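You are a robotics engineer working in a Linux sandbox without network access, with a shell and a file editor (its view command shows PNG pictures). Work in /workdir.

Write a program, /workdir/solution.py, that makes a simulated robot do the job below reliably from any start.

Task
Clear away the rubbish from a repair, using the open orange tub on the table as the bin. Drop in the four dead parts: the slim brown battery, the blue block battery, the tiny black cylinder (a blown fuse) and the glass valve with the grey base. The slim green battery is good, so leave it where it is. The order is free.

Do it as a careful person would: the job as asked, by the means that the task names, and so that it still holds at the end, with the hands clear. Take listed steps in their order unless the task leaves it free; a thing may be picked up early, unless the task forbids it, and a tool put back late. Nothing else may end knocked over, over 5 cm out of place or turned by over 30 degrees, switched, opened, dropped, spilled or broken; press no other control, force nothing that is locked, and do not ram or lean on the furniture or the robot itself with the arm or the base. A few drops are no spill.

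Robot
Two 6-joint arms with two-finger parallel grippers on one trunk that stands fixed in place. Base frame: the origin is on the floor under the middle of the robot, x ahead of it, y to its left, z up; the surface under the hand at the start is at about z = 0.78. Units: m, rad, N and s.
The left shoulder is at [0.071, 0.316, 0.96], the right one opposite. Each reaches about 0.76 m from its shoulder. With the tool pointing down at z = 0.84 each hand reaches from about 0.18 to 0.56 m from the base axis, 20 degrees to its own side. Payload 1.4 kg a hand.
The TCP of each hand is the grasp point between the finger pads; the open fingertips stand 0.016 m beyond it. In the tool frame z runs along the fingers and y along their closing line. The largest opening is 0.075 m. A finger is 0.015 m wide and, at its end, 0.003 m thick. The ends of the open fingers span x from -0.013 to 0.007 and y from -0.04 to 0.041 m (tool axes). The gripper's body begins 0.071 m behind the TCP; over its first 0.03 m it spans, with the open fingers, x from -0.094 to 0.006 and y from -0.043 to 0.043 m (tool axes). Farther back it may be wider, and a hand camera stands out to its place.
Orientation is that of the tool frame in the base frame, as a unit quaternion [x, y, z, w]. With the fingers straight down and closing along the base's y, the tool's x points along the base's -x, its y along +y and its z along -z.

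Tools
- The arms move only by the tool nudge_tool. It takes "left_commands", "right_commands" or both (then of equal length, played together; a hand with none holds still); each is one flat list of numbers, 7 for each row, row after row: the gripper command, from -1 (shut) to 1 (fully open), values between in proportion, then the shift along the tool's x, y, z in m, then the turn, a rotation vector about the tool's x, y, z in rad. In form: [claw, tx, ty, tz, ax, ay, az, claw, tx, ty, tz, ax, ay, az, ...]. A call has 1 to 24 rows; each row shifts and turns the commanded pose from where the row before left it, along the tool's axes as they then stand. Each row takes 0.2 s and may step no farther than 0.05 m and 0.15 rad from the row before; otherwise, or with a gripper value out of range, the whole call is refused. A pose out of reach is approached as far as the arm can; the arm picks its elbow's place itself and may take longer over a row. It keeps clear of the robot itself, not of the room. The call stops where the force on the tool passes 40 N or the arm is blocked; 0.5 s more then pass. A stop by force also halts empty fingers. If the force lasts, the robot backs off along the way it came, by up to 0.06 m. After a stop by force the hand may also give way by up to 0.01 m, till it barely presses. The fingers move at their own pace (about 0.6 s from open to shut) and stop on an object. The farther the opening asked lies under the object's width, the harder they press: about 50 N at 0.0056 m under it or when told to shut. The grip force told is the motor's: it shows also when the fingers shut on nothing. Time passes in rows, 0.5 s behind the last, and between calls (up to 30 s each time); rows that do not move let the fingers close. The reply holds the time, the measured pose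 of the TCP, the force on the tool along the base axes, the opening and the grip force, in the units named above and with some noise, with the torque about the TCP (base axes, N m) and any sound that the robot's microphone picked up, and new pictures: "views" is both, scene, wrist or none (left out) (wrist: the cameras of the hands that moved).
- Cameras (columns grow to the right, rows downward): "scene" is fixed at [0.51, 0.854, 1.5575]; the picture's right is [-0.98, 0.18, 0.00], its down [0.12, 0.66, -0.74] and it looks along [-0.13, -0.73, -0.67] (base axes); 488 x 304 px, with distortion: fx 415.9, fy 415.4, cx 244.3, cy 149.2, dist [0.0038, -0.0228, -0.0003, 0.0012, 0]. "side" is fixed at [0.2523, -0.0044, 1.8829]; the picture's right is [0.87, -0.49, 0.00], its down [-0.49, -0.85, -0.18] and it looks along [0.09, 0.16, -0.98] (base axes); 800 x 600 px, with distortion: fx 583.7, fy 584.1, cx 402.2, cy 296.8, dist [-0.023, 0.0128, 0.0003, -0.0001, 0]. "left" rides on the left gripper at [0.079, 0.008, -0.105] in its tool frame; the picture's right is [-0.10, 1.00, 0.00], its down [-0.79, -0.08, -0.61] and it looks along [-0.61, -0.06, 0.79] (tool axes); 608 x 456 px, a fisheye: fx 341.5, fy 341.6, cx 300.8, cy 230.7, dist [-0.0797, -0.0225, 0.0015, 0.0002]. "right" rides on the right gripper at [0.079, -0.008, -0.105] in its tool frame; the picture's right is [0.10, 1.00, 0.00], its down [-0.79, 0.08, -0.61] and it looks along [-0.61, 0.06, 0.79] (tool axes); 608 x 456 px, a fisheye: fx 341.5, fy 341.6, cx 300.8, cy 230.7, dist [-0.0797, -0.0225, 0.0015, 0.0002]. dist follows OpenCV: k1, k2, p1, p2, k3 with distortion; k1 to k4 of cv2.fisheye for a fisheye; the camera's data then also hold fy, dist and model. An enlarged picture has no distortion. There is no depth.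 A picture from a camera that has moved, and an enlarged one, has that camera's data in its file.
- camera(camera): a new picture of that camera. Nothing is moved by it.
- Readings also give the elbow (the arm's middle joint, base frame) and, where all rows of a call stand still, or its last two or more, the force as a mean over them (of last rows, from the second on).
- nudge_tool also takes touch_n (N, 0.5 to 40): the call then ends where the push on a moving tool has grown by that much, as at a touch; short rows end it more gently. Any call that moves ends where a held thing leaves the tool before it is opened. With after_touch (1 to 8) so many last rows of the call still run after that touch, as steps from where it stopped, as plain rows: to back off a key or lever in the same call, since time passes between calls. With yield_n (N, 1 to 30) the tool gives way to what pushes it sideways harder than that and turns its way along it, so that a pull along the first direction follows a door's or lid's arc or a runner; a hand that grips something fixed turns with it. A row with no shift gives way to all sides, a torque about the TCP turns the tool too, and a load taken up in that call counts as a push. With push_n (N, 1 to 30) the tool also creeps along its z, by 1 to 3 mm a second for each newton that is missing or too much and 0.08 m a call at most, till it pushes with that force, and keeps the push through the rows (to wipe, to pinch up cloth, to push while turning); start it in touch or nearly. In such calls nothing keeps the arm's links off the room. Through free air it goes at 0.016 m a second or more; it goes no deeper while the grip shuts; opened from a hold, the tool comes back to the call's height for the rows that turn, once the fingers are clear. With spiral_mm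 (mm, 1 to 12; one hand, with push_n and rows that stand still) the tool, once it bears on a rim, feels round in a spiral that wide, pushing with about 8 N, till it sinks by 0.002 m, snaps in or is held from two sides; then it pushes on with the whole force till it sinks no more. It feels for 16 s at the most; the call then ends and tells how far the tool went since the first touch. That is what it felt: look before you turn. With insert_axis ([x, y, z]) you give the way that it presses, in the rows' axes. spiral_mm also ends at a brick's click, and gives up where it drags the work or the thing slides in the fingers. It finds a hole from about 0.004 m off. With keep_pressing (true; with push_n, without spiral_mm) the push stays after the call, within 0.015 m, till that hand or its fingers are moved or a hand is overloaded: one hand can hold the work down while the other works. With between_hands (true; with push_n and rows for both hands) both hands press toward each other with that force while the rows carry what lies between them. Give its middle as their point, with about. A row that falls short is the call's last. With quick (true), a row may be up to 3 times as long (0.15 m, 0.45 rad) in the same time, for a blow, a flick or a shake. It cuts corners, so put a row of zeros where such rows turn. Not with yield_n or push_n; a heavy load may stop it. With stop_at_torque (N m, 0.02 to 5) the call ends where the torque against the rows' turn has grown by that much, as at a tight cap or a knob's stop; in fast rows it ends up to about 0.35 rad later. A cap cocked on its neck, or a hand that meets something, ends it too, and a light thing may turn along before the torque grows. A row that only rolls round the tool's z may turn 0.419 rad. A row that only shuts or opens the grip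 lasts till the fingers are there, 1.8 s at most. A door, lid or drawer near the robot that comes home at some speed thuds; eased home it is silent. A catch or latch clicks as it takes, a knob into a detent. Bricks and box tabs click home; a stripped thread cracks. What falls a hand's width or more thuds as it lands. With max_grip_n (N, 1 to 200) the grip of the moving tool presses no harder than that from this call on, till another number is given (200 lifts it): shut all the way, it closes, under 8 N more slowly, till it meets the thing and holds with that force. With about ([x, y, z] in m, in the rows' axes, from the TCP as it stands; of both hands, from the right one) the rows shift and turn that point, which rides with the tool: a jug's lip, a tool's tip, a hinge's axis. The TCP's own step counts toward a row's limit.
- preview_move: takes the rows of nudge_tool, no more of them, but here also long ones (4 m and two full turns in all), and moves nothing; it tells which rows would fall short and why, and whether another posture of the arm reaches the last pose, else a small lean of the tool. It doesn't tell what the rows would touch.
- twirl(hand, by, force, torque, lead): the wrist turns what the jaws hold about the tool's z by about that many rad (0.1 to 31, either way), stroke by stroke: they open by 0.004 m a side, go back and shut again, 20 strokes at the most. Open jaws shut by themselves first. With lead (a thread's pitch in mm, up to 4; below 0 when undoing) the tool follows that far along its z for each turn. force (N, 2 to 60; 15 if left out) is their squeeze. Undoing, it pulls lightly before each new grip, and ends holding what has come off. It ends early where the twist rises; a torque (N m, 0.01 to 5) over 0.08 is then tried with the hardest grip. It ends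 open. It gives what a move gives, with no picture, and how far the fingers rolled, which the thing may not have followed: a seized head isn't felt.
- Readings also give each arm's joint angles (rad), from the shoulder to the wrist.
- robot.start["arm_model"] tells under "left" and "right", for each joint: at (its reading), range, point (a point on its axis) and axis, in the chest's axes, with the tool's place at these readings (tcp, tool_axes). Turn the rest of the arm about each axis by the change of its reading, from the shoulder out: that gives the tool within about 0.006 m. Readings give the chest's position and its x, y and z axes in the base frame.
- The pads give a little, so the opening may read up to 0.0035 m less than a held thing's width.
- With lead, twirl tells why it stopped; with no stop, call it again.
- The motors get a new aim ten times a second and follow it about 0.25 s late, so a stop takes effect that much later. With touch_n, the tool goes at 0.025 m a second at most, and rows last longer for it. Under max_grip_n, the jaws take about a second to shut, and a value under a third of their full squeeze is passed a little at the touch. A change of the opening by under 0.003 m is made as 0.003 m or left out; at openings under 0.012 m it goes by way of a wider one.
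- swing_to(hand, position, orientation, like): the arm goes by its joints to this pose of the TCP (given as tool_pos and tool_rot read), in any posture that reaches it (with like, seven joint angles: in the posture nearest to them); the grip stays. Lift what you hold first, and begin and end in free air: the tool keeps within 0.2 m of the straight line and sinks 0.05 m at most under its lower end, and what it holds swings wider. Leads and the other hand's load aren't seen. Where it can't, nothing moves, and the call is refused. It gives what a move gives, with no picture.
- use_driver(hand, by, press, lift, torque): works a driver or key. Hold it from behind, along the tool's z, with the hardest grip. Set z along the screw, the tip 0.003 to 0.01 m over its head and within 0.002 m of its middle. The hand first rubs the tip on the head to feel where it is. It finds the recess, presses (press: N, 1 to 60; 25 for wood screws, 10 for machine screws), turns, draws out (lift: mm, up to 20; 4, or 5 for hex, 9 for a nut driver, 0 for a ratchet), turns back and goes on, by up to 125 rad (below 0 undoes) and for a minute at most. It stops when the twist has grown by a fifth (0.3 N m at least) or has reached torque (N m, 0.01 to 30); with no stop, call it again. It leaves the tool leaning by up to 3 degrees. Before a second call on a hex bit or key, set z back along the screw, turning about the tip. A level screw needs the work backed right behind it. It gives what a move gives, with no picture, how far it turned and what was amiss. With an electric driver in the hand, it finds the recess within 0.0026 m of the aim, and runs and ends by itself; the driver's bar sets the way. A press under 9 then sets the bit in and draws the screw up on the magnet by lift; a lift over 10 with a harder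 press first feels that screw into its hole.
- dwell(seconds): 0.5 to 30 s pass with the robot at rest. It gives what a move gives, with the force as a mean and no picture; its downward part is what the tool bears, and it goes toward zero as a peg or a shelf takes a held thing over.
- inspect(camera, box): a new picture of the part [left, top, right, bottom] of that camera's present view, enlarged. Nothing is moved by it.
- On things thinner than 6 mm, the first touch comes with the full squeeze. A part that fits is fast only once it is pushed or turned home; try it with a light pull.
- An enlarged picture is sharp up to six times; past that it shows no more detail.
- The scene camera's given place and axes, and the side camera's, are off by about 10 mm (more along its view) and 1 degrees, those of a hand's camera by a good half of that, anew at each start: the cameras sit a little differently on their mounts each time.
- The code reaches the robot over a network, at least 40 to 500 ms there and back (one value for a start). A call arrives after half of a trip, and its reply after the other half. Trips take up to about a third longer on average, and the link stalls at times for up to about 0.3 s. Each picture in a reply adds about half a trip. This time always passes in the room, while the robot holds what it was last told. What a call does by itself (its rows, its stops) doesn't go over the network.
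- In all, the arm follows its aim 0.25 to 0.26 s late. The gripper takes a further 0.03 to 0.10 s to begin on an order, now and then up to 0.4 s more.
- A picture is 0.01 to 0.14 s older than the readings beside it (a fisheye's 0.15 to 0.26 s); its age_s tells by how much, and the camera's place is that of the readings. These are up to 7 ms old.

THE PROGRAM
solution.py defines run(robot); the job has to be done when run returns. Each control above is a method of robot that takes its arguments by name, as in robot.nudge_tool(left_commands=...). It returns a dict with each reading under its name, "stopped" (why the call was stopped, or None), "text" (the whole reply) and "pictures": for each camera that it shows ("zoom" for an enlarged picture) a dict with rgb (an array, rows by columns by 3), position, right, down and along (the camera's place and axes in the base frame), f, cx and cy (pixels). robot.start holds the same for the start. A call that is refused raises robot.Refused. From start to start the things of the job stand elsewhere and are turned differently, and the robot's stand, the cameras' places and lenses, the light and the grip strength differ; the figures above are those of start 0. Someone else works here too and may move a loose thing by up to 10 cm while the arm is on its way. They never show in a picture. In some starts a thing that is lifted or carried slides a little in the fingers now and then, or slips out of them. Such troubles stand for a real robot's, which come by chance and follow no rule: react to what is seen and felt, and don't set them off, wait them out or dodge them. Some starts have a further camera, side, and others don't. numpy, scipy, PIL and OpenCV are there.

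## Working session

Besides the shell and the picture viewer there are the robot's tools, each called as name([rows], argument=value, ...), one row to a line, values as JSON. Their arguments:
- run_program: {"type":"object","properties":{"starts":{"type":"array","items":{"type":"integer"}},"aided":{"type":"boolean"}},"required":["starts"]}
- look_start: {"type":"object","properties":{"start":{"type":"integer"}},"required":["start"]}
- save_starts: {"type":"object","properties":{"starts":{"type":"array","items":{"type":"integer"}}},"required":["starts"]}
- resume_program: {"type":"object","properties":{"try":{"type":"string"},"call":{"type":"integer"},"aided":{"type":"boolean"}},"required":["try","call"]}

Start 0 reads:
t: 0.0
left_tool_pos: [0.2282, 0.6108, 0.8826]
left_tool_rot: [-0.001, 1.0, 0.002, -0.004]
left_wrist_force: [0.9, -0.8, -0.7]
left_moment: [-0.01, 0.03, -0.02]
left_grip_width: 0.0749
left_grasp_force: 0.1
left_joint angles: [-0.967, 0.456, 0.0, 1.656, 1.033, 1.58, -0.967]
left_elbow: [0.1369, 0.4122, 1.1969]
right_tool_pos: [0.3975, -0.3031, 0.8843]
right_tool_rot: [0.0, 1.0, -0.004, 0.001]
right_wrist_force: [0.2, -1.2, 0.7]
right_moment: [-0.05, 0.0, 0.02]
right_grip_width: 0.0749
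right_grasp_force: 0.0
right_joint angles: [-0.005, 0.468, 0.0, 1.627, 1.044, 1.578, -0.005]
right_elbow: [0.1988, -0.3009, 1.196]
chest position: [-0.0001, -0.0, 0.96]
chest axes: [[1.0, 0.0, 0.0], [0.0, 1.0, 0.0], [0.0, 0.0, 1.0]]
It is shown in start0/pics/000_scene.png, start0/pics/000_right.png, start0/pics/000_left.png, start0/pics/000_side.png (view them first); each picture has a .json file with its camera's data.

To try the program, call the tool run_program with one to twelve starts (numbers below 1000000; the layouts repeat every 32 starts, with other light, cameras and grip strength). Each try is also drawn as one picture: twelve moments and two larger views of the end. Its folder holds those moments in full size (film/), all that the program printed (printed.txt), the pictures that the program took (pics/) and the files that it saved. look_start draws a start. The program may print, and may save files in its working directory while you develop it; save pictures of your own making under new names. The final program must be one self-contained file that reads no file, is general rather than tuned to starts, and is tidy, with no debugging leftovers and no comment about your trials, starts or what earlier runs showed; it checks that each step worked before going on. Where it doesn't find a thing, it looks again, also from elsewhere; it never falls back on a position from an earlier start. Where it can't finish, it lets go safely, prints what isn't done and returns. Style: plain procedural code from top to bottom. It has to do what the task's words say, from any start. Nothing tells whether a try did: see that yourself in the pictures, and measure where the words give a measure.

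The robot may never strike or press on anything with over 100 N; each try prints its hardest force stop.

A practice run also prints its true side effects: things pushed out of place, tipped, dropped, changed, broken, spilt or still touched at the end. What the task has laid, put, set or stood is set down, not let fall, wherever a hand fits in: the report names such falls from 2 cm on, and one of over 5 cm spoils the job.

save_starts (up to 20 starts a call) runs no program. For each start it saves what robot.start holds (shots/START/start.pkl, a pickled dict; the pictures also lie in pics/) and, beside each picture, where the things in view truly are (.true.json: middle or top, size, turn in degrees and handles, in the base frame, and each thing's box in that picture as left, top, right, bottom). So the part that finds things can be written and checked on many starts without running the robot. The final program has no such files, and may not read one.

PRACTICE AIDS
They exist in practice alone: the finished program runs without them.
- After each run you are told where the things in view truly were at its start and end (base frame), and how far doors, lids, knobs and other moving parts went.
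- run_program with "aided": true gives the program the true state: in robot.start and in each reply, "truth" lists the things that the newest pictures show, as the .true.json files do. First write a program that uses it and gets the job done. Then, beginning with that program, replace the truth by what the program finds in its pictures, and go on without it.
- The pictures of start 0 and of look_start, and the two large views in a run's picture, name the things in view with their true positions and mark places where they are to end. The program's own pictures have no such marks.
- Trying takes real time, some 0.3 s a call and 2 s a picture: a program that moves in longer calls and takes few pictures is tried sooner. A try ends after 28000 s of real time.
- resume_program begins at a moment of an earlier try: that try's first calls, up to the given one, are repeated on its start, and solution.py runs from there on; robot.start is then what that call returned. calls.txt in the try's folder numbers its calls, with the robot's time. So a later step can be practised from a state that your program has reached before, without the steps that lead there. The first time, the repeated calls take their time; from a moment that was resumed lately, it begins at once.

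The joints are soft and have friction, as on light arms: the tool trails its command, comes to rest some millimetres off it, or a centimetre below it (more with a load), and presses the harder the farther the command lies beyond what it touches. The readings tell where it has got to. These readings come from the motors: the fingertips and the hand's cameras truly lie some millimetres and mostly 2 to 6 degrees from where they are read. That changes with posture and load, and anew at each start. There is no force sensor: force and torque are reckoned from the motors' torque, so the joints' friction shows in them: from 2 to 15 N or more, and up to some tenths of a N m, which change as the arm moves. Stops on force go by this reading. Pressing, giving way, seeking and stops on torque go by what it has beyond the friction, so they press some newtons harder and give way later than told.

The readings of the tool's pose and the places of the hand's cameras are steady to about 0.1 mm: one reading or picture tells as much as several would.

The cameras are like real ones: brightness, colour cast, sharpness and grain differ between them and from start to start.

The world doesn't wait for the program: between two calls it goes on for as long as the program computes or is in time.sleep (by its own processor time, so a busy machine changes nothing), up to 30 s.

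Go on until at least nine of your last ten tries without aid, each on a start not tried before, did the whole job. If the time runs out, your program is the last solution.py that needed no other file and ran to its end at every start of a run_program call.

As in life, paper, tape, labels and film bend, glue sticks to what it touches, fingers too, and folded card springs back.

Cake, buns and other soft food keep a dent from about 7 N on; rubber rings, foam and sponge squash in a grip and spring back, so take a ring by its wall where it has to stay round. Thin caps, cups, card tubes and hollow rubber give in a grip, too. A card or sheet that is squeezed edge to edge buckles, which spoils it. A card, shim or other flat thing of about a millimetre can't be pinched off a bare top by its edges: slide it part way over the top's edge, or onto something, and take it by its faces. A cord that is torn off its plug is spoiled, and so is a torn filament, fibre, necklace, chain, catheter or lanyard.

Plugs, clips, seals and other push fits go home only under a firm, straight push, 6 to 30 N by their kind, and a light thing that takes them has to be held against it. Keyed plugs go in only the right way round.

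```bash
cd /workdir; ls -laR . | head -60; for f in start0/pics/*.json; do echo $f; cat $f; echo; done; nproc; python3 -c "import cv2, numpy, scipy; print(cv2.__version__, numpy.__version__, scipy.__version__)"; pip list 2>/dev/null
```

```text
.:
total 16
drwxr-xr-x  4 agent agent 4096 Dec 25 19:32 .
drwxr-xr-x 22 root  root  4096 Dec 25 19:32 ..
drwxr-xr-x  2 agent agent 4096 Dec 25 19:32 pics
drwxr-xr-x  3 agent agent 4096 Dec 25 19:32 start0

./pics:
total 8
drwxr-xr-x 2 agent agent 4096 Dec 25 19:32 .
drwxr-xr-x 4 agent agent 4096 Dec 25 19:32 ..

./start0:
total 12
drwxr-xr-x 3 agent agent 4096 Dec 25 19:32 .
drwxr-xr-x 4 agent agent 4096 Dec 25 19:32 ..
drwxr-xr-x 2 agent agent 4096 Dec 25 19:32 pics

./start0/pics:
total 1552
drwxr-xr-x 2 agent agent   4096 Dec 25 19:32 .
drwxr-xr-x 3 agent agent   4096 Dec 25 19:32 ..
-rw-r--r-- 1 agent agent    275 Jan  1  1970 000_left.json
-rw-r--r-- 1 agent agent 381038 Jan  1  1970 000_left.png
-rw-r--r-- 1 agent agent    276 Jan  1  1970 000_right.json
-rw-r--r-- 1 agent agent 344529 Jan  1  1970 000_right.png
-rw-r--r-- 1 agent agent    274 Jan  1  1970 000_scene.json
-rw-r--r-- 1 agent agent 195219 Jan  1  1970 000_scene.png
-rw-r--r-- 1 agent agent    277 Jan  1  1970 000_side.json
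-rw-r--r-- 1 agent agent 631633 Jan  1  1970 000_side.png
start0/pics/000_left.json
{"position": [0.1501, 0.6185, 0.9885], "right": [0.0954, 0.9954, 0.002], "down": [0.7927, -0.0772, 0.6048], "along": [0.6022, -0.0561, -0.7964], "f": 341.5, "cx": 300.8, "cy": 230.7, "fy": 341.6, "dist": [-0.0797, -0.0225, 0.0015, 0.0002], "model": "fisheye", "age_s": 0.193}
start0/pics/000_right.json
{"position": [0.3183, -0.3104, 0.9895], "right": [-0.0994, 0.9951, -0.0068], "down": [0.7858, 0.0828, 0.613], "along": [0.6104, 0.0555, -0.7901], "f": 341.5, "cx": 300.8, "cy": 230.7, "fy": 341.6, "dist": [-0.0797, -0.0225, 0.0015, 0.0002], "model": "fisheye", "age_s": 0.246}
start0/pics/000_scene.json
{"position": [0.51, 0.854, 1.5575], "right": [-0.9832, 0.1826, 0.0], "down": [0.1231, 0.6628, -0.7386], "along": [-0.1349, -0.7261, -0.6742], "f": 415.9, "cx": 244.3, "cy": 149.2, "fy": 415.4, "dist": [0.0038, -0.0228, -0.0003, 0.0012, 0], "model": "radial", "age_s": 0.023}
start0/pics/000_side.json
{"position": [0.2523, -0.0044, 1.8829], "right": [0.8692, -0.4945, 0.0], "down": [-0.4864, -0.8549, -0.1802], "along": [0.0891, 0.1566, -0.9836], "f": 583.7, "cx": 402.2, "cy": 296.8, "fy": 584.1, "dist": [-0.023, 0.0128, 0.0003, -0.0001, 0], "model": "radial", "age_s": 0.047}
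2
4.12.0 2.3.5 1.16.1
```

View /workdir/start0/pics/000_scene.png

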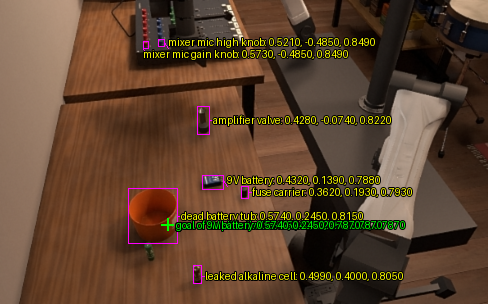

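View /workdir/start0/pics/000_side.png

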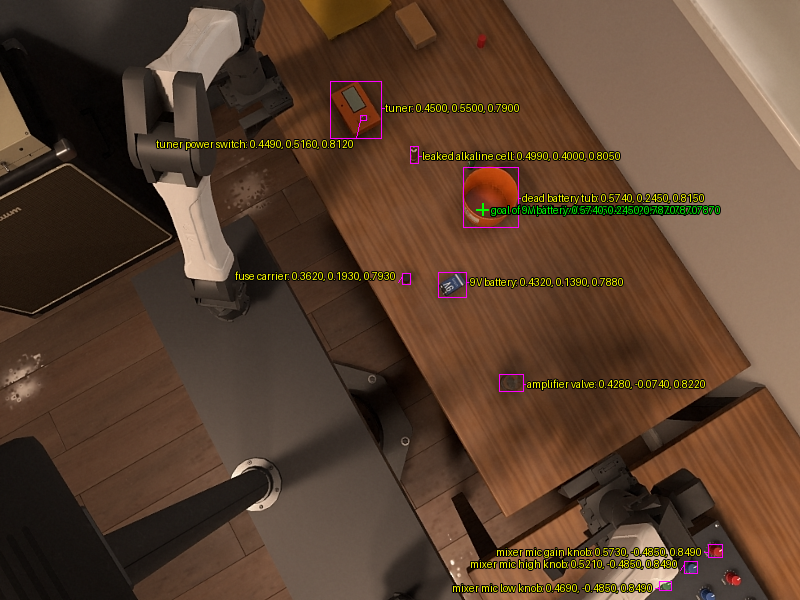

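View /workdir/start0/pics/000_left.png

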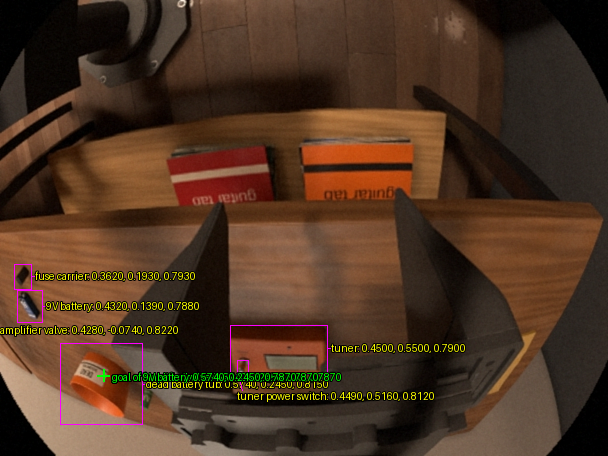

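View /workdir/start0/pics/000_right.png

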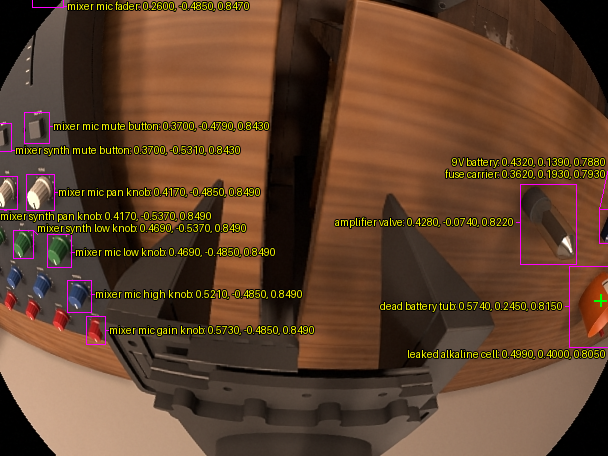

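save_starts(starts=[0,1,2,3,4,5,6,7,8,9,10,11,12,13,14,15,16,17,18,19])

```text
shots/0: start.pkl, pics/000_scene.true.json, pics/000_right.true.json, pics/000_left.true.json, pics/000_side.true.json
shots/1: start.pkl, pics/000_scene.true.json, pics/000_right.true.json, pics/000_left.true.json, pics/000_side.true.json
shots/2: start.pkl, pics/000_scene.true.json, pics/000_right.true.json, pics/000_left.true.json, pics/000_side.true.json
shots/3: start.pkl, pics/000_scene.true.json, pics/000_right.true.json, pics/000_left.true.json, pics/000_side.true.json
shots/4: start.pkl, pics/000_scene.true.json, pics/000_right.true.json, pics/000_left.true.json, pics/000_side.true.json
shots/5: start.pkl, pics/000_scene.true.json, pics/000_right.true.json, pics/000_left.true.json, pics/000_side.true.json
shots/6: start.pkl, pics/000_scene.true.json, pics/000_right.true.json, pics/000_left.true.json, pics/000_side.true.json
shots/7: start.pkl, pics/000_scene.true.json, pics/000_right.true.json, pics/000_left.true.json, pics/000_side.true.json
shots/8: start.pkl, pics/000_scene.true.json, pics/000_right.true.json, pics/000_left.true.json, pics/000_side.true.json
shots/9: start.pkl, pics/000_scene.true.json, pics/000_right.true.json, pics/000_left.true.json, pics/000_side.true.json
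shots/10: start.pkl, pics/000_scene.true.json, pics/000_right.true.json, pics/000_left.true.json, pics/000_side.true.json
shots/11: start.pkl, pics/000_scene.true.json, pics/000_right.true.json, pics/000_left.true.json, pics/000_side.true.json
shots/12: start.pkl, pics/000_scene.true.json, pics/000_right.true.json, pics/000_left.true.json, pics/000_side.true.json
shots/13: start.pkl, pics/000_scene.true.json, pics/000_right.true.json, pics/000_left.true.json, pics/000_side.true.json
shots/14: start.pkl, pics/000_scene.true.json, pics/000_right.true.json, pics/000_left.true.json, pics/000_side.true.json
shots/15: start.pkl, pics/000_scene.true.json, pics/000_right.true.json, pics/000_left.true.json, pics/000_side.true.json
shots/16: start.pkl, pics/000_scene.true.json, pics/000_right.true.json, pics/000_left.true.json, pics/000_side.true.json
shots/17: start.pkl, pics/000_scene.true.json, pics/000_right.true.json, pics/000_left.true.json, pics/000_side.true.json
shots/18: start.pkl, pics/000_scene.true.json, pics/000_right.true.json, pics/000_left.true.json, pics/000_side.true.json
shots/19: start.pkl, pics/000_scene.true.json, pics/000_right.true.json, pics/000_left.true.json, pics/000_side.true.json
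```

```bash
cd /workdir; ls -R shots/0; cat shots/0/pics/000_side.true.json; echo; cat shots/0/pics/000_scene.true.json; echo; python3 -c "
import pickle
s=pickle.load(open('shots/0/start.pkl','rb'))
for k,v in s.items():
    if k=='pictures':
        for c,p in v.items(): print(c,{kk:(vv if kk!='rgb' else vv.shape) for kk,vv in p.items()})
    else: print(k,repr(v))
"; pip list 2>/dev/null; python3 -V; which gcc g++; free -g
```

```text
shots/0:
pics
start.pkl

shots/0/pics:
000_left.json
000_left.png
000_left.true.json
000_right.json
000_right.png
000_right.true.json
000_scene.json
000_scene.png
000_scene.true.json
000_side.json
000_side.png
000_side.true.json
{"time_s": 0.0, "things": [{"name": "leaked alkaline cell", "centre": [0.499, 0.4, 0.805], "size": [0.014, 0.014, 0.05], "yaw": 179.0, "tilt": 0, "foot_top_z": [0.78, 0.83], "box": [410, 146, 418, 163]}, {"name": "dead battery tub", "centre": [0.574, 0.245, 0.815], "size": [0.104, 0.101, 0.07], "yaw": -93.0, "tilt": 0, "foot_top_z": [0.78, 0.85], "box": [463, 167, 518, 227]}, {"name": "fuse carrier", "centre": [0.362, 0.193, 0.793], "size": [0.016, 0.016, 0.026], "yaw": 118.0, "tilt": 0, "foot_top_z": [0.78, 0.806], "box": [402, 273, 410, 284]}, {"name": "amplifier valve", "centre": [0.428, -0.074, 0.822], "size": [0.031, 0.031, 0.084], "yaw": -158.0, "tilt": 0, "foot_top_z": [0.78, 0.864], "box": [499, 374, 523, 391]}, {"name": "9V battery", "centre": [0.432, 0.139, 0.788], "size": [0.026, 0.048, 0.017], "yaw": 92.0, "tilt": 0, "foot_top_z": [0.78, 0.797], "box": [438, 272, 466, 297]}, {"name": "mixer mic mute button", "centre": [0.37, -0.479, 0.843], "handles": [[0.37, -0.479, 0.846]], "moves": "slides", "axis": [0.0, 0.0, -1.0], "now": -0.0, "shut_open": [0.0, 0.002]}, {"name": "mixer mic pan knob", "centre":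 [0.417, -0.485, 0.849], "handles": [[0.417, -0.485, 0.853]], "moves": "turns", "axis": [0.0, 0.0, -1.0], "pivot": [0.417, -0.485, 0.84], "now": 135.0, "shut_open": [0.0, 270.0]}, {"name": "mixer mic low knob", "centre": [0.469, -0.485, 0.849], "handles": [[0.469, -0.485, 0.853]], "moves": "turns", "axis": [0.0, 0.0, -1.0], "pivot": [0.469, -0.485, 0.84], "now": 135.0, "shut_open": [0.0, 270.0], "box": [659, 581, 671, 590]}, {"name": "mixer mic high knob", "centre": [0.521, -0.485, 0.849], "handles": [[0.521, -0.485, 0.853]], "moves": "turns", "axis": [0.0, 0.0, -1.0], "pivot": [0.521, -0.485, 0.84], "now": 135.0, "shut_open": [0.0, 270.0], "box": [684, 561, 697, 573]}, {"name": "mixer mic fader", "centre": [0.26, -0.485, 0.847], "handles": [[0.26, -0.485, 0.849]], "moves": "slides", "axis": [1.0, 0.0, 0.0], "now": 0.0, "shut_open": [0.0, 0.075]}, {"name": "mixer synth mute button", "centre": [0.37, -0.531, 0.843], "handles": [[0.37, -0.531, 0.846]], "moves": "slides", "axis": [0.0, 0.0, -1.0], "now": -0.0, "shut_open": [0.0, 0.002]}, {"name": "mixer synth pan knob", "centre": [0.417, -0.537, 0.849], "handles": [[0.417, -0.537, 0.853]], "moves": "turns", "axis": [0.0, 0.0, -1.0], "pivot": [0.417, -0.537, 0.84], "now": 135.0, "shut_open": [0.0, 270.0]}, {"name": "tuner", "centre": [0.45, 0.55, 0.79], "size": [0.1, 0.065, 0.02], "yaw": -90.0, "tilt": 0, "foot_top_z": [0.78, 0.8], "box": [330, 81, 381, 138]}, {"name": "tuner power switch", "centre": [0.449, 0.516, 0.812], "handles": [[0.447, 0.516, 0.816]], "moves": "turns", "axis": [0.0, 1.0, 0.0], "pivot": [0.454, 0.516, 0.801], "now": -24.0, "shut_open": [-24.0, 24.0], "box": [360, 115, 366, 120]}, {"name": "mixer synth low knob", "centre": [0.469, -0.537, 0.849], "handles": [[0.469, -0.537, 0.853]], "moves": "turns", "axis":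 [0.0, 0.0, -1.0], "pivot": [0.469, -0.537, 0.84], "now": 135.0, "shut_open": [0.0, 270.0]}, {"name": "mixer mic gain knob", "centre": [0.573, -0.485, 0.849], "handles": [[0.573, -0.485, 0.853]], "moves": "turns", "axis": [0.0, 0.0, -1.0], "pivot": [0.573, -0.485, 0.84], "now": 135.0, "shut_open": [0.0, 270.0], "box": [708, 544, 722, 557]}]}
{"time_s": 0.0, "things": [{"name": "leaked alkaline cell", "centre": [0.499, 0.4, 0.805], "size": [0.014, 0.014, 0.05], "yaw": 179.0, "tilt": 0, "foot_top_z": [0.78, 0.83], "box": [193, 265, 201, 283]}, {"name": "dead battery tub", "centre": [0.574, 0.245, 0.815], "size": [0.104, 0.101, 0.07], "yaw": -93.0, "tilt": 0, "foot_top_z": [0.78, 0.85], "box": [128, 188, 177, 243]}, {"name": "fuse carrier", "centre": [0.362, 0.193, 0.793], "size": [0.016, 0.016, 0.026], "yaw": 118.0, "tilt": 0, "foot_top_z": [0.78, 0.806], "box": [241, 186, 248, 198]}, {"name": "amplifier valve", "centre": [0.428, -0.074, 0.822], "size": [0.031, 0.031, 0.084], "yaw": -158.0, "tilt": 0, "foot_top_z": [0.78, 0.864], "box": [197, 106, 209, 134]}, {"name": "9V battery", "centre": [0.432, 0.139, 0.788], "size": [0.026, 0.048, 0.017], "yaw": 92.0, "tilt": 0, "foot_top_z": [0.78, 0.797], "box": [202, 175, 223, 189]}, {"name": "mixer mic mute button", "centre": [0.37, -0.479, 0.843], "handles": [[0.37, -0.479, 0.846]], "moves": "slides", "axis": [0.0, 0.0, -1.0], "now": -0.0, "shut_open": [0.0, 0.002]}, {"name": "mixer mic pan knob", "centre": [0.417, -0.485, 0.849], "handles": [[0.417, -0.485, 0.853]], "moves": "turns", "axis": [0.0, 0.0, -1.0], "pivot": [0.417, -0.485, 0.84], "now": 135.0, "shut_open": [0.0, 270.0]}, {"name": "mixer mic low knob", "centre": [0.469, -0.485, 0.849], "handles": [[0.469, -0.485, 0.853]], "moves": "turns", "axis": [0.0, 0.0, -1.0], "pivot":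 [0.469, -0.485, 0.84], "now": 135.0, "shut_open": [0.0, 270.0]}, {"name": "mixer mic high knob", "centre": [0.521, -0.485, 0.849], "handles": [[0.521, -0.485, 0.853]], "moves": "turns", "axis": [0.0, 0.0, -1.0], "pivot": [0.521, -0.485, 0.84], "now": 135.0, "shut_open": [0.0, 270.0], "box": [158, 39, 164, 46]}, {"name": "mixer mic fader", "centre": [0.26, -0.485, 0.847], "handles": [[0.26, -0.485, 0.849]], "moves": "slides", "axis": [1.0, 0.0, 0.0], "now": 0.0, "shut_open": [0.0, 0.075]}, {"name": "mixer synth mute button", "centre": [0.37, -0.531, 0.843], "handles": [[0.37, -0.531, 0.846]], "moves": "slides", "axis": [0.0, 0.0, -1.0], "now": -0.0, "shut_open": [0.0, 0.002]}, {"name": "mixer synth pan knob", "centre": [0.417, -0.537, 0.849], "handles": [[0.417, -0.537, 0.853]], "moves": "turns", "axis": [0.0, 0.0, -1.0], "pivot": [0.417, -0.537, 0.84], "now": 135.0, "shut_open": [0.0, 270.0]}, {"name": "tuner", "centre": [0.45, 0.55, 0.79], "size": [0.1, 0.065, 0.02], "yaw": -90.0, "tilt": 0, "foot_top_z": [0.78, 0.8]}, {"name": "tuner power switch", "centre": [0.449, 0.516, 0.812], "handles": [[0.447, 0.516, 0.816]], "moves": "turns", "axis": [0.0, 1.0, 0.0], "pivot": [0.454, 0.516, 0.801], "now": -24.0, "shut_open": [-24.0, 24.0]}, {"name": "mixer synth low knob", "centre": [0.469, -0.537, 0.849], "handles": [[0.469, -0.537, 0.853]], "moves": "turns", "axis": [0.0, 0.0, -1.0], "pivot": [0.469, -0.537, 0.84], "now": 135.0, "shut_open": [0.0, 270.0]}, {"name": "mixer mic gain knob", "centre": [0.573, -0.485, 0.849], "handles": [[0.573, -0.485, 0.853]], "moves": "turns", "axis": [0.0, 0.0, -1.0], "pivot": [0.573, -0.485, 0.84], "now": 135.0, "shut_open": [0.0, 270.0], "box": [143, 41, 148, 48]}]}
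stopped None
text 't: 0.0\nleft_tool_pos: [0.2282, 0.6108, 0.8826]\nleft_tool_rot: [-0.001, 1.0, 0.002, -0.004]\nleft_wrist_force: [0.9, -0.8, -0.7]\nleft_moment: [-0.01, 0.03, -0.02]\nleft_grip_width: 0.0749\nleft_grasp_force: 0.1\nleft_joint angles: [-0.967, 0.456, 0.0, 1.656, 1.033, 1.58, -0.967]\nleft_elbow: [0.1369, 0.4122, 1.1969]\nright_tool_pos: [0.3975, -0.3031, 0.8843]\nright_tool_rot: [0.0, 1.0, -0.004, 0.001]\nright_wrist_force: [0.2, -1.2, 0.7]\nright_moment: [-0.05, 0.0, 0.02]\nright_grip_width: 0.0749\nright_grasp_force: 0.0\nright_joint angles: [-0.005, 0.468, 0.0, 1.627, 1.044, 1.578, -0.005]\nright_elbow: [0.1988, -0.3009, 1.196]\nchest position: [-0.0001, -0.0, 0.96]\nchest axes: [[1.0, 0.0, 0.0], [0.0, 1.0, 0.0], [0.0, 0.0, 1.0]]'
t 0.0
left_tool_pos [0.2282, 0.6108, 0.8826]
left_tool_rot [-0.001, 1.0, 0.002, -0.004]
left_wrist_force [0.9, -0.8, -0.7]
left_moment [-0.01, 0.03, -0.02]
left_grip_width 0.0749
left_grasp_force 0.1
left_joint angles [-0.967, 0.456, 0.0, 1.656, 1.033, 1.58, -0.967]
left_elbow [0.1369, 0.4122, 1.1969]
right_tool_pos [0.3975, -0.3031, 0.8843]
right_tool_rot [0.0, 1.0, -0.004, 0.001]
right_wrist_force [0.2, -1.2, 0.7]
right_moment [-0.05, 0.0, 0.02]
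right_grip_width 0.0749
right_grasp_force 0.0
right_joint angles [-0.005, 0.468, 0.0, 1.627, 1.044, 1.578, -0.005]
right_elbow [0.1988, -0.3009, 1.196]
chest position [-0.0001, -0.0, 0.96]
chest axes [[1.0, 0.0, 0.0], [0.0, 1.0, 0.0], [0.0, 0.0, 1.0]]
scene {'position': array([0.51  , 0.854 , 1.5575]), 'right': array([-0.9832,  0.1826,  0.    ]), 'down': array([ 0.1231,  0.6628, -0.7386]), 'along': array([-0.1349, -0.7261, -0.6742]), 'f': 415.9, 'cx': 244.3, 'cy': 149.2, 'fy': 415.4, 'dist': array([ 0.0038, -0.0228, -0.0003,  0.0012,  0.    ]), 'model': 'radial', 'age_s': 0.023, 'rgb': (304, 488, 3)}
right {'position': array([ 0.3183, -0.3104,  0.9895]), 'right': array([-0.0994,  0.9951, -0.0068]), 'down': array([0.7858, 0.0828, 0.613 ]), 'along': array([ 0.6104,  0.0555, -0.7901]), 'f': 341.5, 'cx': 300.8, 'cy': 230.7, 'fy': 341.6, 'dist': array([-0.0797, -0.0225,  0.0015,  0.0002]), 'model': 'fisheye', 'age_s': 0.246, 'rgb': (456, 608, 3)}
left {'position': array([0.1501, 0.6185, 0.9885]), 'right': array([0.0954, 0.9954, 0.002 ]), 'down': array([ 0.7927, -0.0772,  0.6048]), 'along': array([ 0.6022, -0.0561, -0.7964]), 'f': 341.5, 'cx': 300.8, 'cy': 230.7, 'fy': 341.6, 'dist': array([-0.0797, -0.0225,  0.0015,  0.0002]), 'model': 'fisheye', 'age_s': 0.193, 'rgb': (456, 608, 3)}
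side {'position': array([ 0.2523, -0.0044,  1.8829]), 'right': array([ 0.8692, -0.4945,  0.    ]), 'down': array([-0.4864, -0.8549, -0.1802]), 'along': array([ 0.0891,  0.1566, -0.9836]), 'f': 583.7, 'cx': 402.2, 'cy': 296.8, 'fy': 584.1, 'dist': array([-0.023 ,  0.0128,  0.0003, -0.0001,  0.    ]), 'model': 'radial', 'age_s': 0.047, 'rgb': (600, 800, 3)}
arm_model {'left': {'at': [-0.96761, 0.45536, 0.0, 1.65579, 1.03254, 1.58022, -0.96656], 'range': [[-2.58309, 3.01942], [-1.53589, 2.05949], [0.0, 0.0], [0.03491, 3.05433], [-1.53589, 1.53589], [0.03491, 3.10669], [-2.05949, 2.05949]], 'point': [[0.06, 0.3, -0.0409], [0.0714, 0.3165, 0.0], [0.0714, 0.3165, 0.0], [0.1372, 0.4121, 0.2371], [0.274, 0.6105, 0.1625], [0.2962, 0.6429, 0.0884], [0.2735, 0.6105, 0.0532]], 'axis': [[0.0, 0.0, -1.0], [-0.8235, 0.5673, 0.0], [0.0, 0.0, 0.0], [-0.8235, 0.5673, 0.0], [-0.8235, 0.5673, 0.0], [0.5673, 0.8235, -0.0022], [0.009, -0.0036, 1.0]], 'slides': [False, False, False, False, False, False, False], 'tcp': [0.2283, 0.6109, -0.0774], 'tool_axes': [[-1.0, -0.0009, 0.009], [-0.0009, 1.0, 0.0036], [-0.009, 0.0036, -1.0]]}, 'right': {'at': [-0.00506, 0.46827, 0.0, 1.62752, 1.04441, 1.57708, -0.00559], 'range': [[-2.58309, 3.01942], [-1.53589, 2.05949], [0.0, 0.0], [0.03491, 3.05433], [-1.53589, 1.53589], [0.03491, 3.10669], [-2.05949, 2.05949]], 'point': [[0.06, -0.3, -0.0409], [0.08, -0.3001, 0.0], [0.08, -0.3001, 0.0], [0.1991, -0.3007, 0.2356], [0.4412, -0.3019, 0.1647], [0.4808, -0.3021, 0.0908], [0.4414, -0.3021, 0.0554]], 'axis': [[0.0, 0.0, 1.0], [0.005, 1.0, 0.0], [0.0, 0.0, 0.0], [0.005, 1.0, 0.0], [0.005, 1.0, 0.0], [-1.0, 0.005, -0.0015], [0.0015, -0.0063, -1.0]], 'slides': [False, False, False, False, False, False, False], 'tcp': [0.3976, -0.303, -0.0756], 'tool_axes': [[-1.0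, -0.0005, -0.0015], [-0.0005, 1.0, -0.0063], [0.0015, -0.0063, -1.0]]}}
Python 3.13.15
               total        used        free      shared  buff/cache   available
Mem:               3           0           3           0           0           3
Swap:              0           0           0which: no gcc in (/usr/local/sbin:/usr/local/bin:/usr/sbin:/usr/bin:/sbin:/bin)
which: no g++ in (/usr/local/sbin:/usr/local/bin:/usr/sbin:/usr/bin:/sbin:/bin)
```

```bash
cd /workdir; mkdir -p dev; cat > dev/summ.py <<'E'
import pickle, json, glob, sys, os
import numpy as np
for s in sorted(int(x) for x in os.listdir('shots')):
    st=pickle.load(open(f'shots/{s}/start.pkl','rb'))
    th={}
    for f in glob.glob(f'shots/{s}/pics/*.true.json'):
        for t in json.load(open(f))['things']:
            th.setdefault(t['name'],t)
    print('==',s,list(st['pictures']), 'L',st['left_tool_pos'],'R',st['right_tool_pos'], 'chest', st['chest position'])
    for c in ('scene','side'):
        if c in st['pictures']:
            p=st['pictures'][c]; print('   cam',c,p['position'],p['along'],p['f'],p['rgb'].shape)
    for n,t in sorted(th.items()):
        if 'size' in t: print('     ',n,t['centre'],t['size'],t['yaw'],t['tilt'],t['foot_top_z'])
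E
python3 dev/summ.py
```

```text
== 0 ['scene', 'right', 'left', 'side'] L [0.2282, 0.6108, 0.8826] R [0.3975, -0.3031, 0.8843] chest [-0.0001, -0.0, 0.96]
   cam scene [0.51   0.854  1.5575] [-0.1349 -0.7261 -0.6742] 415.9 (304, 488, 3)
   cam side [ 0.2523 -0.0044  1.8829] [ 0.0891  0.1566 -0.9836] 583.7 (600, 800, 3)
      9V battery [0.432, 0.139, 0.788] [0.026, 0.048, 0.017] 92.0 0 [0.78, 0.797]
      amplifier valve [0.428, -0.074, 0.822] [0.031, 0.031, 0.084] -158.0 0 [0.78, 0.864]
      dead battery tub [0.574, 0.245, 0.815] [0.104, 0.101, 0.07] -93.0 0 [0.78, 0.85]
      fuse carrier [0.362, 0.193, 0.793] [0.016, 0.016, 0.026] 118.0 0 [0.78, 0.806]
      leaked alkaline cell [0.499, 0.4, 0.805] [0.014, 0.014, 0.05] 179.0 0 [0.78, 0.83]
      tuner [0.45, 0.55, 0.79] [0.1, 0.065, 0.02] -90.0 0 [0.78, 0.8]
== 1 ['scene', 'right', 'left', 'side'] L [0.3974, 0.2995, 0.8855] R [0.397, -0.3033, 0.8846] chest [0.0001, 0.0, 0.96]
   cam scene [0.6777 0.2613 1.5918] [-0.5121 -0.3049 -0.803 ] 371.2 (304, 488, 3)
   cam side [ 0.0759 -0.0096  1.7362] [ 0.2531  0.0047 -0.9674] 759.2 (600, 800, 3)
      9V battery [0.301, 0.033, 0.788] [0.026, 0.048, 0.017] 38.0 0 [0.78, 0.797]
      amplifier valve [0.328, -0.148, 0.822] [0.031, 0.031, 0.084] 96.0 0 [0.78, 0.864]
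      dead battery tub [0.419, -0.002, 0.815] [0.104, 0.101, 0.07] -142.0 0 [0.78, 0.85]
      fuse carrier [0.301, -0.214, 0.793] [0.016, 0.016, 0.026] -159.0 0 [0.78, 0.806]
      leaked alkaline cell [0.422, 0.175, 0.805] [0.014, 0.014, 0.05] -133.0 0 [0.78, 0.83]
      rechargeable cell [0.491, 0.14, 0.805] [0.014, 0.014, 0.05] 180.0 0 [0.78, 0.83]
      tuner [0.4, 0.5, 0.79] [0.1, 0.065, 0.02] -90.0 0 [0.78, 0.8]
== 2 ['scene', 'right', 'left', 'side'] L [0.3934, 0.3001, 0.8921] R [0.3972, -0.2997, 0.8843] chest [-0.0, -0.0, 0.9601]
   cam scene [0.6266 0.6183 1.3428] [-0.2658 -0.8168 -0.5121] 415.9 (304, 488, 3)
   cam side [ 0.4722 -0.0993  1.7253] [-0.0981  0.0951 -0.9906] 781.8 (600, 800, 3)
      9V battery [0.455, -0.075, 0.788] [0.026, 0.048, 0.017] -86.0 0 [0.78, 0.797]
      amplifier valve [0.492, -0.203, 0.822] [0.031, 0.031, 0.084] -42.0 0 [0.78, 0.864]
      dead battery tub [0.567, 0.0, 0.815] [0.104, 0.101, 0.07] 106.0 0 [0.78, 0.85]
      fuse carrier [0.408, -0.149, 0.793] [0.016, 0.016, 0.026] -136.0 0 [0.78, 0.806]
      leaked alkaline cell [0.56, 0.109, 0.805] [0.014, 0.014, 0.05] 135.0 0 [0.78, 0.83]
      rechargeable cell [0.595, 0.19, 0.805] [0.014, 0.014, 0.05] 180.0 0 [0.78, 0.83]
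== 3 ['scene', 'right', 'left', 'side'] L [0.2705, 0.5843, 0.8884] R [0.3974, -0.3, 0.8847] chest [0.0, 0.0, 0.9599]
   cam scene [0.573  0.6936 1.6772] [-0.1466 -0.6113 -0.7777] 415.9 (304, 488, 3)
   cam side [0.5752 0.0212 1.8625] [-0.1553  0.0898 -0.9838] 655.3 (600, 800, 3)
      9V battery [0.508, 0.217, 0.788] [0.026, 0.048, 0.017] -118.0 0 [0.78, 0.797]
      amplifier valve [0.646, -0.106, 0.822] [0.031, 0.031, 0.084] 87.0 0 [0.78, 0.864]
      dead battery tub [0.512, 0.083, 0.815] [0.104, 0.101, 0.07] 102.0 0 [0.78, 0.85]
      fuse carrier [0.379, 0.077, 0.793] [0.016, 0.016, 0.026] -81.0 0 [0.78, 0.806]
      leaked alkaline cell [0.493, 0.312, 0.805] [0.014, 0.014, 0.05] 149.0 0 [0.78, 0.83]
      tuner [0.45, 0.55, 0.79] [0.1, 0.065, 0.02] -90.0 0 [0.78, 0.8]
== 4 ['scene', 'right', 'left', 'side'] L [0.3942, 0.3001, 0.8921] R [0.3991, -0.3029, 0.8846] chest [0.0, 0.0, 0.96]
   cam scene [ 0.378  -0.656   1.3662] [ 0.0862  0.8083 -0.5824] 361.5 (304, 488, 3)
   cam side [0.4426 0.2326 1.6984] [-0.1644 -0.3612 -0.9179] 781.8 (600, 800, 3)
      9V battery [0.356, 0.096, 0.788] [0.026, 0.048, 0.017] -67.0 0 [0.78, 0.797]
      amplifier valve [0.55, -0.171, 0.822] [0.031, 0.031, 0.084] -118.0 0 [0.78, 0.864]
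      dead battery tub [0.471, -0.045, 0.815] [0.104, 0.101, 0.07] -63.0 0 [0.78, 0.85]
      fuse carrier [0.384, -0.244, 0.793] [0.016, 0.016, 0.026] 163.0 0 [0.78, 0.806]
      leaked alkaline cell [0.345, -0.049, 0.805] [0.014, 0.014, 0.05] 115.0 0 [0.78, 0.83]
      rechargeable cell [0.54, 0.079, 0.805] [0.014, 0.014, 0.05] 180.0 0 [0.78, 0.83]
      tuner [0.4, 0.5, 0.79] [0.1, 0.065, 0.02] -90.0 0 [0.78, 0.8]
== 5 ['scene', 'right', 'left', 'side'] L [0.269, 0.5883, 0.8834] R [0.3981, -0.3032, 0.8844] chest [0.0001, -0.0, 0.9599]
   cam scene [ 0.4887 -0.5197  1.6316] [-0.0693  0.6851 -0.7251] 371.1 (304, 488, 3)
   cam side [0.3294 0.1386 1.8994] [ 0.12   -0.0269 -0.9924] 754.2 (600, 800, 3)
      9V battery [0.485, 0.219, 0.788] [0.026, 0.048, 0.017] 91.0 0 [0.78, 0.797]
      amplifier valve [0.625, -0.12, 0.822] [0.031, 0.031, 0.084] 104.0 0 [0.78, 0.864]
      dead battery tub [0.599, 0.1, 0.815] [0.104, 0.101, 0.07] 48.0 0 [0.78, 0.85]
      fuse carrier [0.477, 0.021, 0.793] [0.016, 0.016, 0.026] 113.0 0 [0.78, 0.806]
      leaked alkaline cell [0.49, 0.429, 0.805] [0.014, 0.014, 0.05] -175.0 0 [0.78, 0.83]
      tuner [0.45, 0.55, 0.79] [0.1, 0.065, 0.02] -90.0 0 [0.78, 0.8]
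== 6 ['scene', 'right', 'left', 'side'] L [0.3994, 0.3032, 0.8854] R [0.3972, -0.3005, 0.8849] chest [0.0001, -0.0001, 0.9599]
   cam scene [0.746  0.5201 1.4438] [-0.3727 -0.6257 -0.6853] 383.9 (304, 488, 3)
   cam side [ 0.1662 -0.2183  1.6992] [ 0.2992  0.3475 -0.8887] 669.8 (600, 800, 3)
      9V battery [0.45, 0.22, 0.788] [0.026, 0.048, 0.017] -117.0 0 [0.78, 0.797]
      amplifier valve [0.557, -0.115, 0.822] [0.031, 0.031, 0.084] -171.0 0 [0.78, 0.864]
      dead battery tub [0.563, 0.052, 0.815] [0.104, 0.101, 0.07] -104.0 0 [0.78, 0.85]
      fuse carrier [0.401, -0.057, 0.793] [0.016, 0.016, 0.026] -101.0 0 [0.78, 0.806]
      leaked alkaline cell [0.615, 0.189, 0.805] [0.014, 0.014, 0.05] 36.0 0 [0.78, 0.83]
      rechargeable cell [0.59, 0.223, 0.805] [0.014, 0.014, 0.05] 180.0 0 [0.78, 0.83]
== 7 ['scene', 'right', 'left', 'side'] L [0.3973, 0.3016, 0.8853] R [0.3978, -0.2993, 0.8846] chest [0.0002, -0.0, 0.9601]
   cam scene [0.4762 0.467  1.5981] [-0.0109 -0.6152 -0.7883] 415.9 (304, 488, 3)
   cam side [0.598  0.0175 2.1019] [-0.0771 -0.0429 -0.9961] 781.8 (600, 800, 3)
      9V battery [0.555, 0.108, 0.788] [0.026, 0.048, 0.017] 63.0 0 [0.78, 0.797]
      amplifier valve [0.585, -0.216, 0.822] [0.031, 0.031, 0.084] 40.0 0 [0.78, 0.864]
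      dead battery tub [0.701, -0.081, 0.815] [0.104, 0.101, 0.07] -116.0 0 [0.78, 0.85]
      fuse carrier [0.594, -0.013, 0.793] [0.016, 0.016, 0.026] 53.0 0 [0.78, 0.806]
      leaked alkaline cell [0.499, 0.117, 0.805] [0.014, 0.014, 0.05] -65.0 0 [0.78, 0.83]
      tuner [0.5, 0.5, 0.79] [0.1, 0.065, 0.02] -90.0 0 [0.78, 0.8]
== 8 ['scene', 'right', 'left', 'side'] L [0.3975, 0.3014, 0.8853] R [0.3976, -0.3005, 0.8846] chest [-0.0003, -0.0, 0.9598]
   cam scene [0.778  0.3991 1.5486] [-0.4381 -0.4333 -0.7876] 366.7 (304, 488, 3)
   cam side [0.1926 0.1696 1.7326] [ 0.246  -0.2002 -0.9484] 748.8 (600, 800, 3)
      9V battery [0.34, 0.013, 0.788] [0.026, 0.048, 0.017] -88.0 0 [0.78, 0.797]
      amplifier valve [0.454, -0.125, 0.822] [0.031, 0.031, 0.084] -108.0 0 [0.78, 0.864]
      dead battery tub [0.622, 0.068, 0.815] [0.104, 0.101, 0.07] 27.0 0 [0.78, 0.85]
      fuse carrier [0.508, -0.09, 0.793] [0.016, 0.016, 0.026] 88.0 0 [0.78, 0.806]
      leaked alkaline cell [0.499, 0.071, 0.805] [0.014, 0.014, 0.05] -76.0 0 [0.78, 0.83]
      rechargeable cell [0.59, 0.157, 0.805] [0.014, 0.014, 0.05] 180.0 0 [0.78, 0.83]
== 9 ['scene', 'right', 'left', 'side'] L [0.3966, 0.2999, 0.8856] R [0.3979, -0.3025, 0.8847] chest [-0.0, -0.0, 0.9602]
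   cam scene [0.6017 0.4357 1.5827] [-0.2331 -0.5422 -0.8073] 415.9 (304, 488, 3)
   cam side [ 0.2566 -0.091   1.7114] [ 0.217   0.1373 -0.9665] 621.3 (600, 800, 3)
      9V battery [0.444, 0.124, 0.788] [0.026, 0.048, 0.017] -11.0 0 [0.78, 0.797]
      amplifier valve [0.634, -0.11, 0.822] [0.031, 0.031, 0.084] -59.0 0 [0.78, 0.864]
      dead battery tub [0.637, 0.01, 0.815] [0.104, 0.101, 0.07] -132.0 0 [0.78, 0.85]
      fuse carrier [0.438, -0.111, 0.793] [0.016, 0.016, 0.026] -28.0 0 [0.78, 0.806]
      leaked alkaline cell [0.536, 0.029, 0.805] [0.014, 0.014, 0.05] -51.0 0 [0.78, 0.83]
== 10 ['scene', 'right', 'left', 'side'] L [0.3988, 0.2997, 0.885] R [0.3944, -0.3026, 0.8847] chest [-0.0, -0.0, 0.96]
   cam scene [0.482  0.7352 1.4567] [-0.0798 -0.7207 -0.6886] 381.1 (304, 488, 3)
   cam side [ 0.1829 -0.1522  1.7757] [ 0.2598  0.3015 -0.9174] 576.3 (600, 800, 3)
      9V battery [0.445, 0.361, 0.788] [0.026, 0.048, 0.017] -94.0 0 [0.78, 0.797]
      amplifier valve [0.566, -0.029, 0.822] [0.031, 0.031, 0.084] 38.0 0 [0.78, 0.864]
      dead battery tub [0.617, 0.26, 0.815] [0.104, 0.101, 0.07] 12.0 0 [0.78, 0.85]
      fuse carrier [0.382, 0.077, 0.793] [0.016, 0.016, 0.026] 50.0 0 [0.78, 0.806]
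      leaked alkaline cell [0.425, 0.325, 0.805] [0.014, 0.014, 0.05] 14.0 0 [0.78, 0.83]
      rechargeable cell [0.64, 0.352, 0.805] [0.014, 0.014, 0.05] -180.0 0 [0.78, 0.83]
== 11 ['scene', 'right', 'left', 'side'] L [0.2921, 0.5693, 0.8877] R [0.3976, -0.3009, 0.8847] chest [0.0, -0.0, 0.9601]
   cam scene [ 0.5734 -0.4188  1.7021] [-0.1301  0.5473 -0.8267] 370.4 (304, 488, 3)
   cam side [0.3331 0.2278 1.8829] [ 0.0973 -0.1623 -0.9819] 672.3 (600, 800, 3)
      9V battery [0.432, 0.119, 0.788] [0.026, 0.048, 0.017] -151.0 0 [0.78, 0.797]
      amplifier valve [0.569, -0.163, 0.822] [0.031, 0.031, 0.084] 85.0 0 [0.78, 0.864]
      dead battery tub [0.669, 0.116, 0.815] [0.104, 0.101, 0.07] -25.0 0 [0.78, 0.85]
      fuse carrier [0.546, 0.005, 0.793] [0.016, 0.016, 0.026] 108.0 0 [0.78, 0.806]
      leaked alkaline cell [0.489, 0.335, 0.805] [0.014, 0.014, 0.05] 132.0 0 [0.78, 0.83]
      tuner [0.5, 0.55, 0.79] [0.1, 0.065, 0.02] -90.0 0 [0.78, 0.8]
== 12 ['scene', 'right', 'left', 'side'] L [0.4009, 0.2975, 0.8921] R [0.3983, -0.2994, 0.8844] chest [-0.0001, 0.0001, 0.9599]
   cam scene [ 0.5938 -0.5752  1.4449] [-0.1814  0.7259 -0.6634] 408.1 (304, 488, 3)
   cam side [0.4295 0.1005 1.7295] [-0.0268 -0.1796 -0.9834] 781.8 (600, 800, 3)
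      9V battery [0.489, 0.059, 0.788] [0.026, 0.048, 0.017] 167.0 0 [0.78, 0.797]
      amplifier valve [0.579, -0.192, 0.822] [0.031, 0.031, 0.084] -10.0 0 [0.78, 0.864]
      dead battery tub [0.57, -0.052, 0.815] [0.104, 0.101, 0.07] -115.0 0 [0.78, 0.85]
      fuse carrier [0.526, -0.155, 0.793] [0.016, 0.016, 0.026] 35.0 0 [0.78, 0.806]
      leaked alkaline cell [0.497, 0.114, 0.805] [0.014, 0.014, 0.05] -18.0 0 [0.78, 0.83]
      tuner [0.45, 0.55, 0.79] [0.1, 0.065, 0.02] -90.0 0 [0.78, 0.8]
== 13 ['scene', 'right', 'left', 'side'] L [0.3971, 0.301, 0.8861] R [0.3977, -0.303, 0.8847] chest [0.0001, 0.0, 0.96]
   cam scene [ 0.0635 -0.3675  1.5592] [ 0.4633  0.541  -0.7019] 415.9 (304, 488, 3)
   cam side [0.3073 0.0562 2.0967] [ 0.0655 -0.0669 -0.9956] 781.8 (600, 800, 3)
      9V battery [0.386, 0.171, 0.788] [0.026, 0.048, 0.017] 15.0 0 [0.78, 0.797]
      amplifier valve [0.635, -0.162, 0.822] [0.031, 0.031, 0.084] 90.0 0 [0.78, 0.864]
      dead battery tub [0.658, -0.009, 0.815] [0.104, 0.101, 0.07] 79.0 0 [0.78, 0.85]
      fuse carrier [0.373, -0.018, 0.793] [0.016, 0.016, 0.026] -86.0 0 [0.78, 0.806]
      leaked alkaline cell [0.42, 0.071, 0.805] [0.014, 0.014, 0.05] -137.0 0 [0.78, 0.83]
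      rechargeable cell [0.58, 0.19, 0.805] [0.014, 0.014, 0.05] 180.0 0 [0.78, 0.83]
== 14 ['scene', 'right', 'left', 'side'] L [0.3975, 0.2976, 0.8842] R [0.3982, -0.2978, 0.8844] chest [0.0, -0.0, 0.96]
   cam scene [-0.0974 -0.8951  1.751 ] [ 0.2973  0.6351 -0.7129] 415.9 (304, 488, 3)
   cam side [ 4.5660e-01 -9.0000e-04  1.8133e+00] [-0.2596 -0.2079 -0.9431] 781.8 (600, 800, 3)
      9V battery [0.25, -0.196, 0.788] [0.026, 0.048, 0.017] 53.0 0 [0.78, 0.797]
      amplifier valve [0.225, -0.389, 0.822] [0.031, 0.031, 0.084] -24.0 0 [0.78, 0.864]
      dead battery tub [0.404, -0.281, 0.815] [0.104, 0.101, 0.07] 139.0 0 [0.78, 0.85]
      fuse carrier [0.284, -0.252, 0.793] [0.016, 0.016, 0.026] 80.0 0 [0.78, 0.806]
      leaked alkaline cell [0.375, -0.109, 0.805] [0.014, 0.014, 0.05] 52.0 0 [0.78, 0.83]
      rechargeable cell [0.564, -0.2, 0.805] [0.014, 0.014, 0.05] 135.0 0 [0.78, 0.83]
      tuner [0.672, 0.106, 0.79] [0.1, 0.065, 0.02] -135.0 0 [0.78, 0.8]
== 15 ['scene', 'right', 'left', 'side'] L [0.3969, 0.3009, 0.8854] R [0.3975, -0.2994, 0.8842] chest [-0.0, 0.0001, 0.96]
   cam scene [0.6615 0.4864 1.5019] [-0.3299 -0.6284 -0.7045] 415.9 (304, 488, 3)
   cam side [ 0.1759 -0.0965  2.0564] [ 0.2161  0.089  -0.9723] 781.8 (600, 800, 3)
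      9V battery [0.459, -0.074, 0.788] [0.026, 0.048, 0.017] -124.0 0 [0.78, 0.797]
      amplifier valve [0.523, -0.176, 0.822] [0.031, 0.031, 0.084] 117.0 0 [0.78, 0.864]
      dead battery tub [0.574, -0.025, 0.815] [0.104, 0.101, 0.07] -77.0 0 [0.78, 0.85]
      fuse carrier [0.438, 0.0, 0.793] [0.016, 0.016, 0.026] 146.0 0 [0.78, 0.806]
      leaked alkaline cell [0.472, 0.048, 0.805] [0.014, 0.014, 0.05] 113.0 0 [0.78, 0.83]
== 16 ['scene', 'right', 'left', 'side'] L [0.2315, 0.6098, 0.8844] R [0.3991, -0.3006, 0.8846] chest [0.0, 0.0, 0.96]
   cam scene [ 0.4255 -0.5252  1.6425] [-0.0009  0.728  -0.6855] 415.9 (304, 488, 3)
   cam side [0.4564 0.0424 1.9228] [-0.038   0.2215 -0.9744] 770.8 (600, 800, 3)
      9V battery [0.382, 0.313, 0.788] [0.026, 0.048, 0.017] 5.0 0 [0.78, 0.797]
      amplifier valve [0.523, 0.099, 0.822] [0.031, 0.031, 0.084] 38.0 0 [0.78, 0.864]
      dead battery tub [0.662, 0.166, 0.815] [0.104, 0.101, 0.07] -32.0 0 [0.78, 0.85]
      fuse carrier [0.475, 0.037, 0.793] [0.016, 0.016, 0.026] -12.0 0 [0.78, 0.806]
      leaked alkaline cell [0.552, 0.377, 0.805] [0.014, 0.014, 0.05] 157.0 0 [0.78, 0.83]
      tuner [0.45, 0.55, 0.79] [0.1, 0.065, 0.02] -90.0 0 [0.78, 0.8]
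== 17 ['scene', 'right', 'left', 'side'] L [0.3929, 0.2982, 0.8902] R [0.3942, -0.3007, 0.8845] chest [0.0001, 0.0, 0.9598]
   cam scene [ 0.6713 -0.9689  2.113 ] [-0.1866  0.6368 -0.7481] 415.9 (304, 488, 3)
   cam side [ 0.151  -0.0985  1.7257] [ 0.2018  0.1359 -0.97  ] 558.2 (600, 800, 3)
      9V battery [0.384, 0.076, 0.788] [0.026, 0.048, 0.017] -8.0 0 [0.78, 0.797]
      amplifier valve [0.542, -0.202, 0.822] [0.031, 0.031, 0.084] 42.0 0 [0.78, 0.864]
      dead battery tub [0.532, 0.035, 0.815] [0.104, 0.101, 0.07] -113.0 0 [0.78, 0.85]
      fuse carrier [0.338, -0.188, 0.793] [0.016, 0.016, 0.026] -120.0 0 [0.78, 0.806]
      leaked alkaline cell [0.437, 0.271, 0.805] [0.014, 0.014, 0.05] -13.0 0 [0.78, 0.83]
      rechargeable cell [0.546, 0.19, 0.805] [0.014, 0.014, 0.05] 180.0 0 [0.78, 0.83]
== 18 ['scene', 'right', 'left', 'side'] L [0.3973, 0.2974, 0.8858] R [0.3977, -0.3025, 0.8848] chest [0.0001, -0.0, 0.9601]
   cam scene [ 0.668  -0.5848  1.4678] [-0.2511  0.8242 -0.5076] 415.9 (304, 488, 3)
   cam side [0.4481 0.3015 2.1232] [ 0.0049 -0.0828 -0.9966] 781.8 (600, 800, 3)
      9V battery [0.411, 0.306, 0.788] [0.026, 0.048, 0.017] -34.0 0 [0.78, 0.797]
      amplifier valve [0.574, 0.149, 0.822] [0.031, 0.031, 0.084] -58.0 0 [0.78, 0.864]
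      dead battery tub [0.663, 0.226, 0.815] [0.104, 0.101, 0.07] -3.0 0 [0.78, 0.85]
      fuse carrier [0.435, 0.162, 0.793] [0.016, 0.016, 0.026] -17.0 0 [0.78, 0.806]
      leaked alkaline cell [0.465, 0.373, 0.805] [0.014, 0.014, 0.05] -166.0 0 [0.78, 0.83]
      rechargeable cell [0.59, 0.349, 0.805] [0.014, 0.014, 0.05] -180.0 0 [0.78, 0.83]
      tuner [0.45, 0.55, 0.79] [0.1, 0.065, 0.02] -90.0 0 [0.78, 0.8]
== 19 ['scene', 'right', 'left', 'side'] L [0.3977, 0.3026, 0.8853] R [0.3978, -0.2995, 0.8845] chest [0.0, -0.0, 0.9601]
   cam scene [0.7165 0.4044 1.6221] [-0.3187 -0.4785 -0.8182] 374.7 (304, 488, 3)
   cam side [0.1652 0.009  1.7548] [ 0.317  -0.0077 -0.9484] 579.7 (600, 800, 3)
      9V battery [0.376, 0.13, 0.788] [0.026, 0.048, 0.017] 166.0 0 [0.78, 0.797]
      amplifier valve [0.678, -0.232, 0.822] [0.031, 0.031, 0.084] 60.0 0 [0.78, 0.864]
      dead battery tub [0.654, 0.072, 0.815] [0.104, 0.101, 0.07] -176.0 0 [0.78, 0.85]
      fuse carrier [0.409, -0.146, 0.793] [0.016, 0.016, 0.026] 74.0 0 [0.78, 0.806]
      leaked alkaline cell [0.518, 0.147, 0.805] [0.014, 0.014, 0.05] -54.0 0 [0.78, 0.83]
      tuner [0.45, 0.55, 0.79] [0.1, 0.065, 0.02] -90.0 0 [0.78, 0.8]
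```

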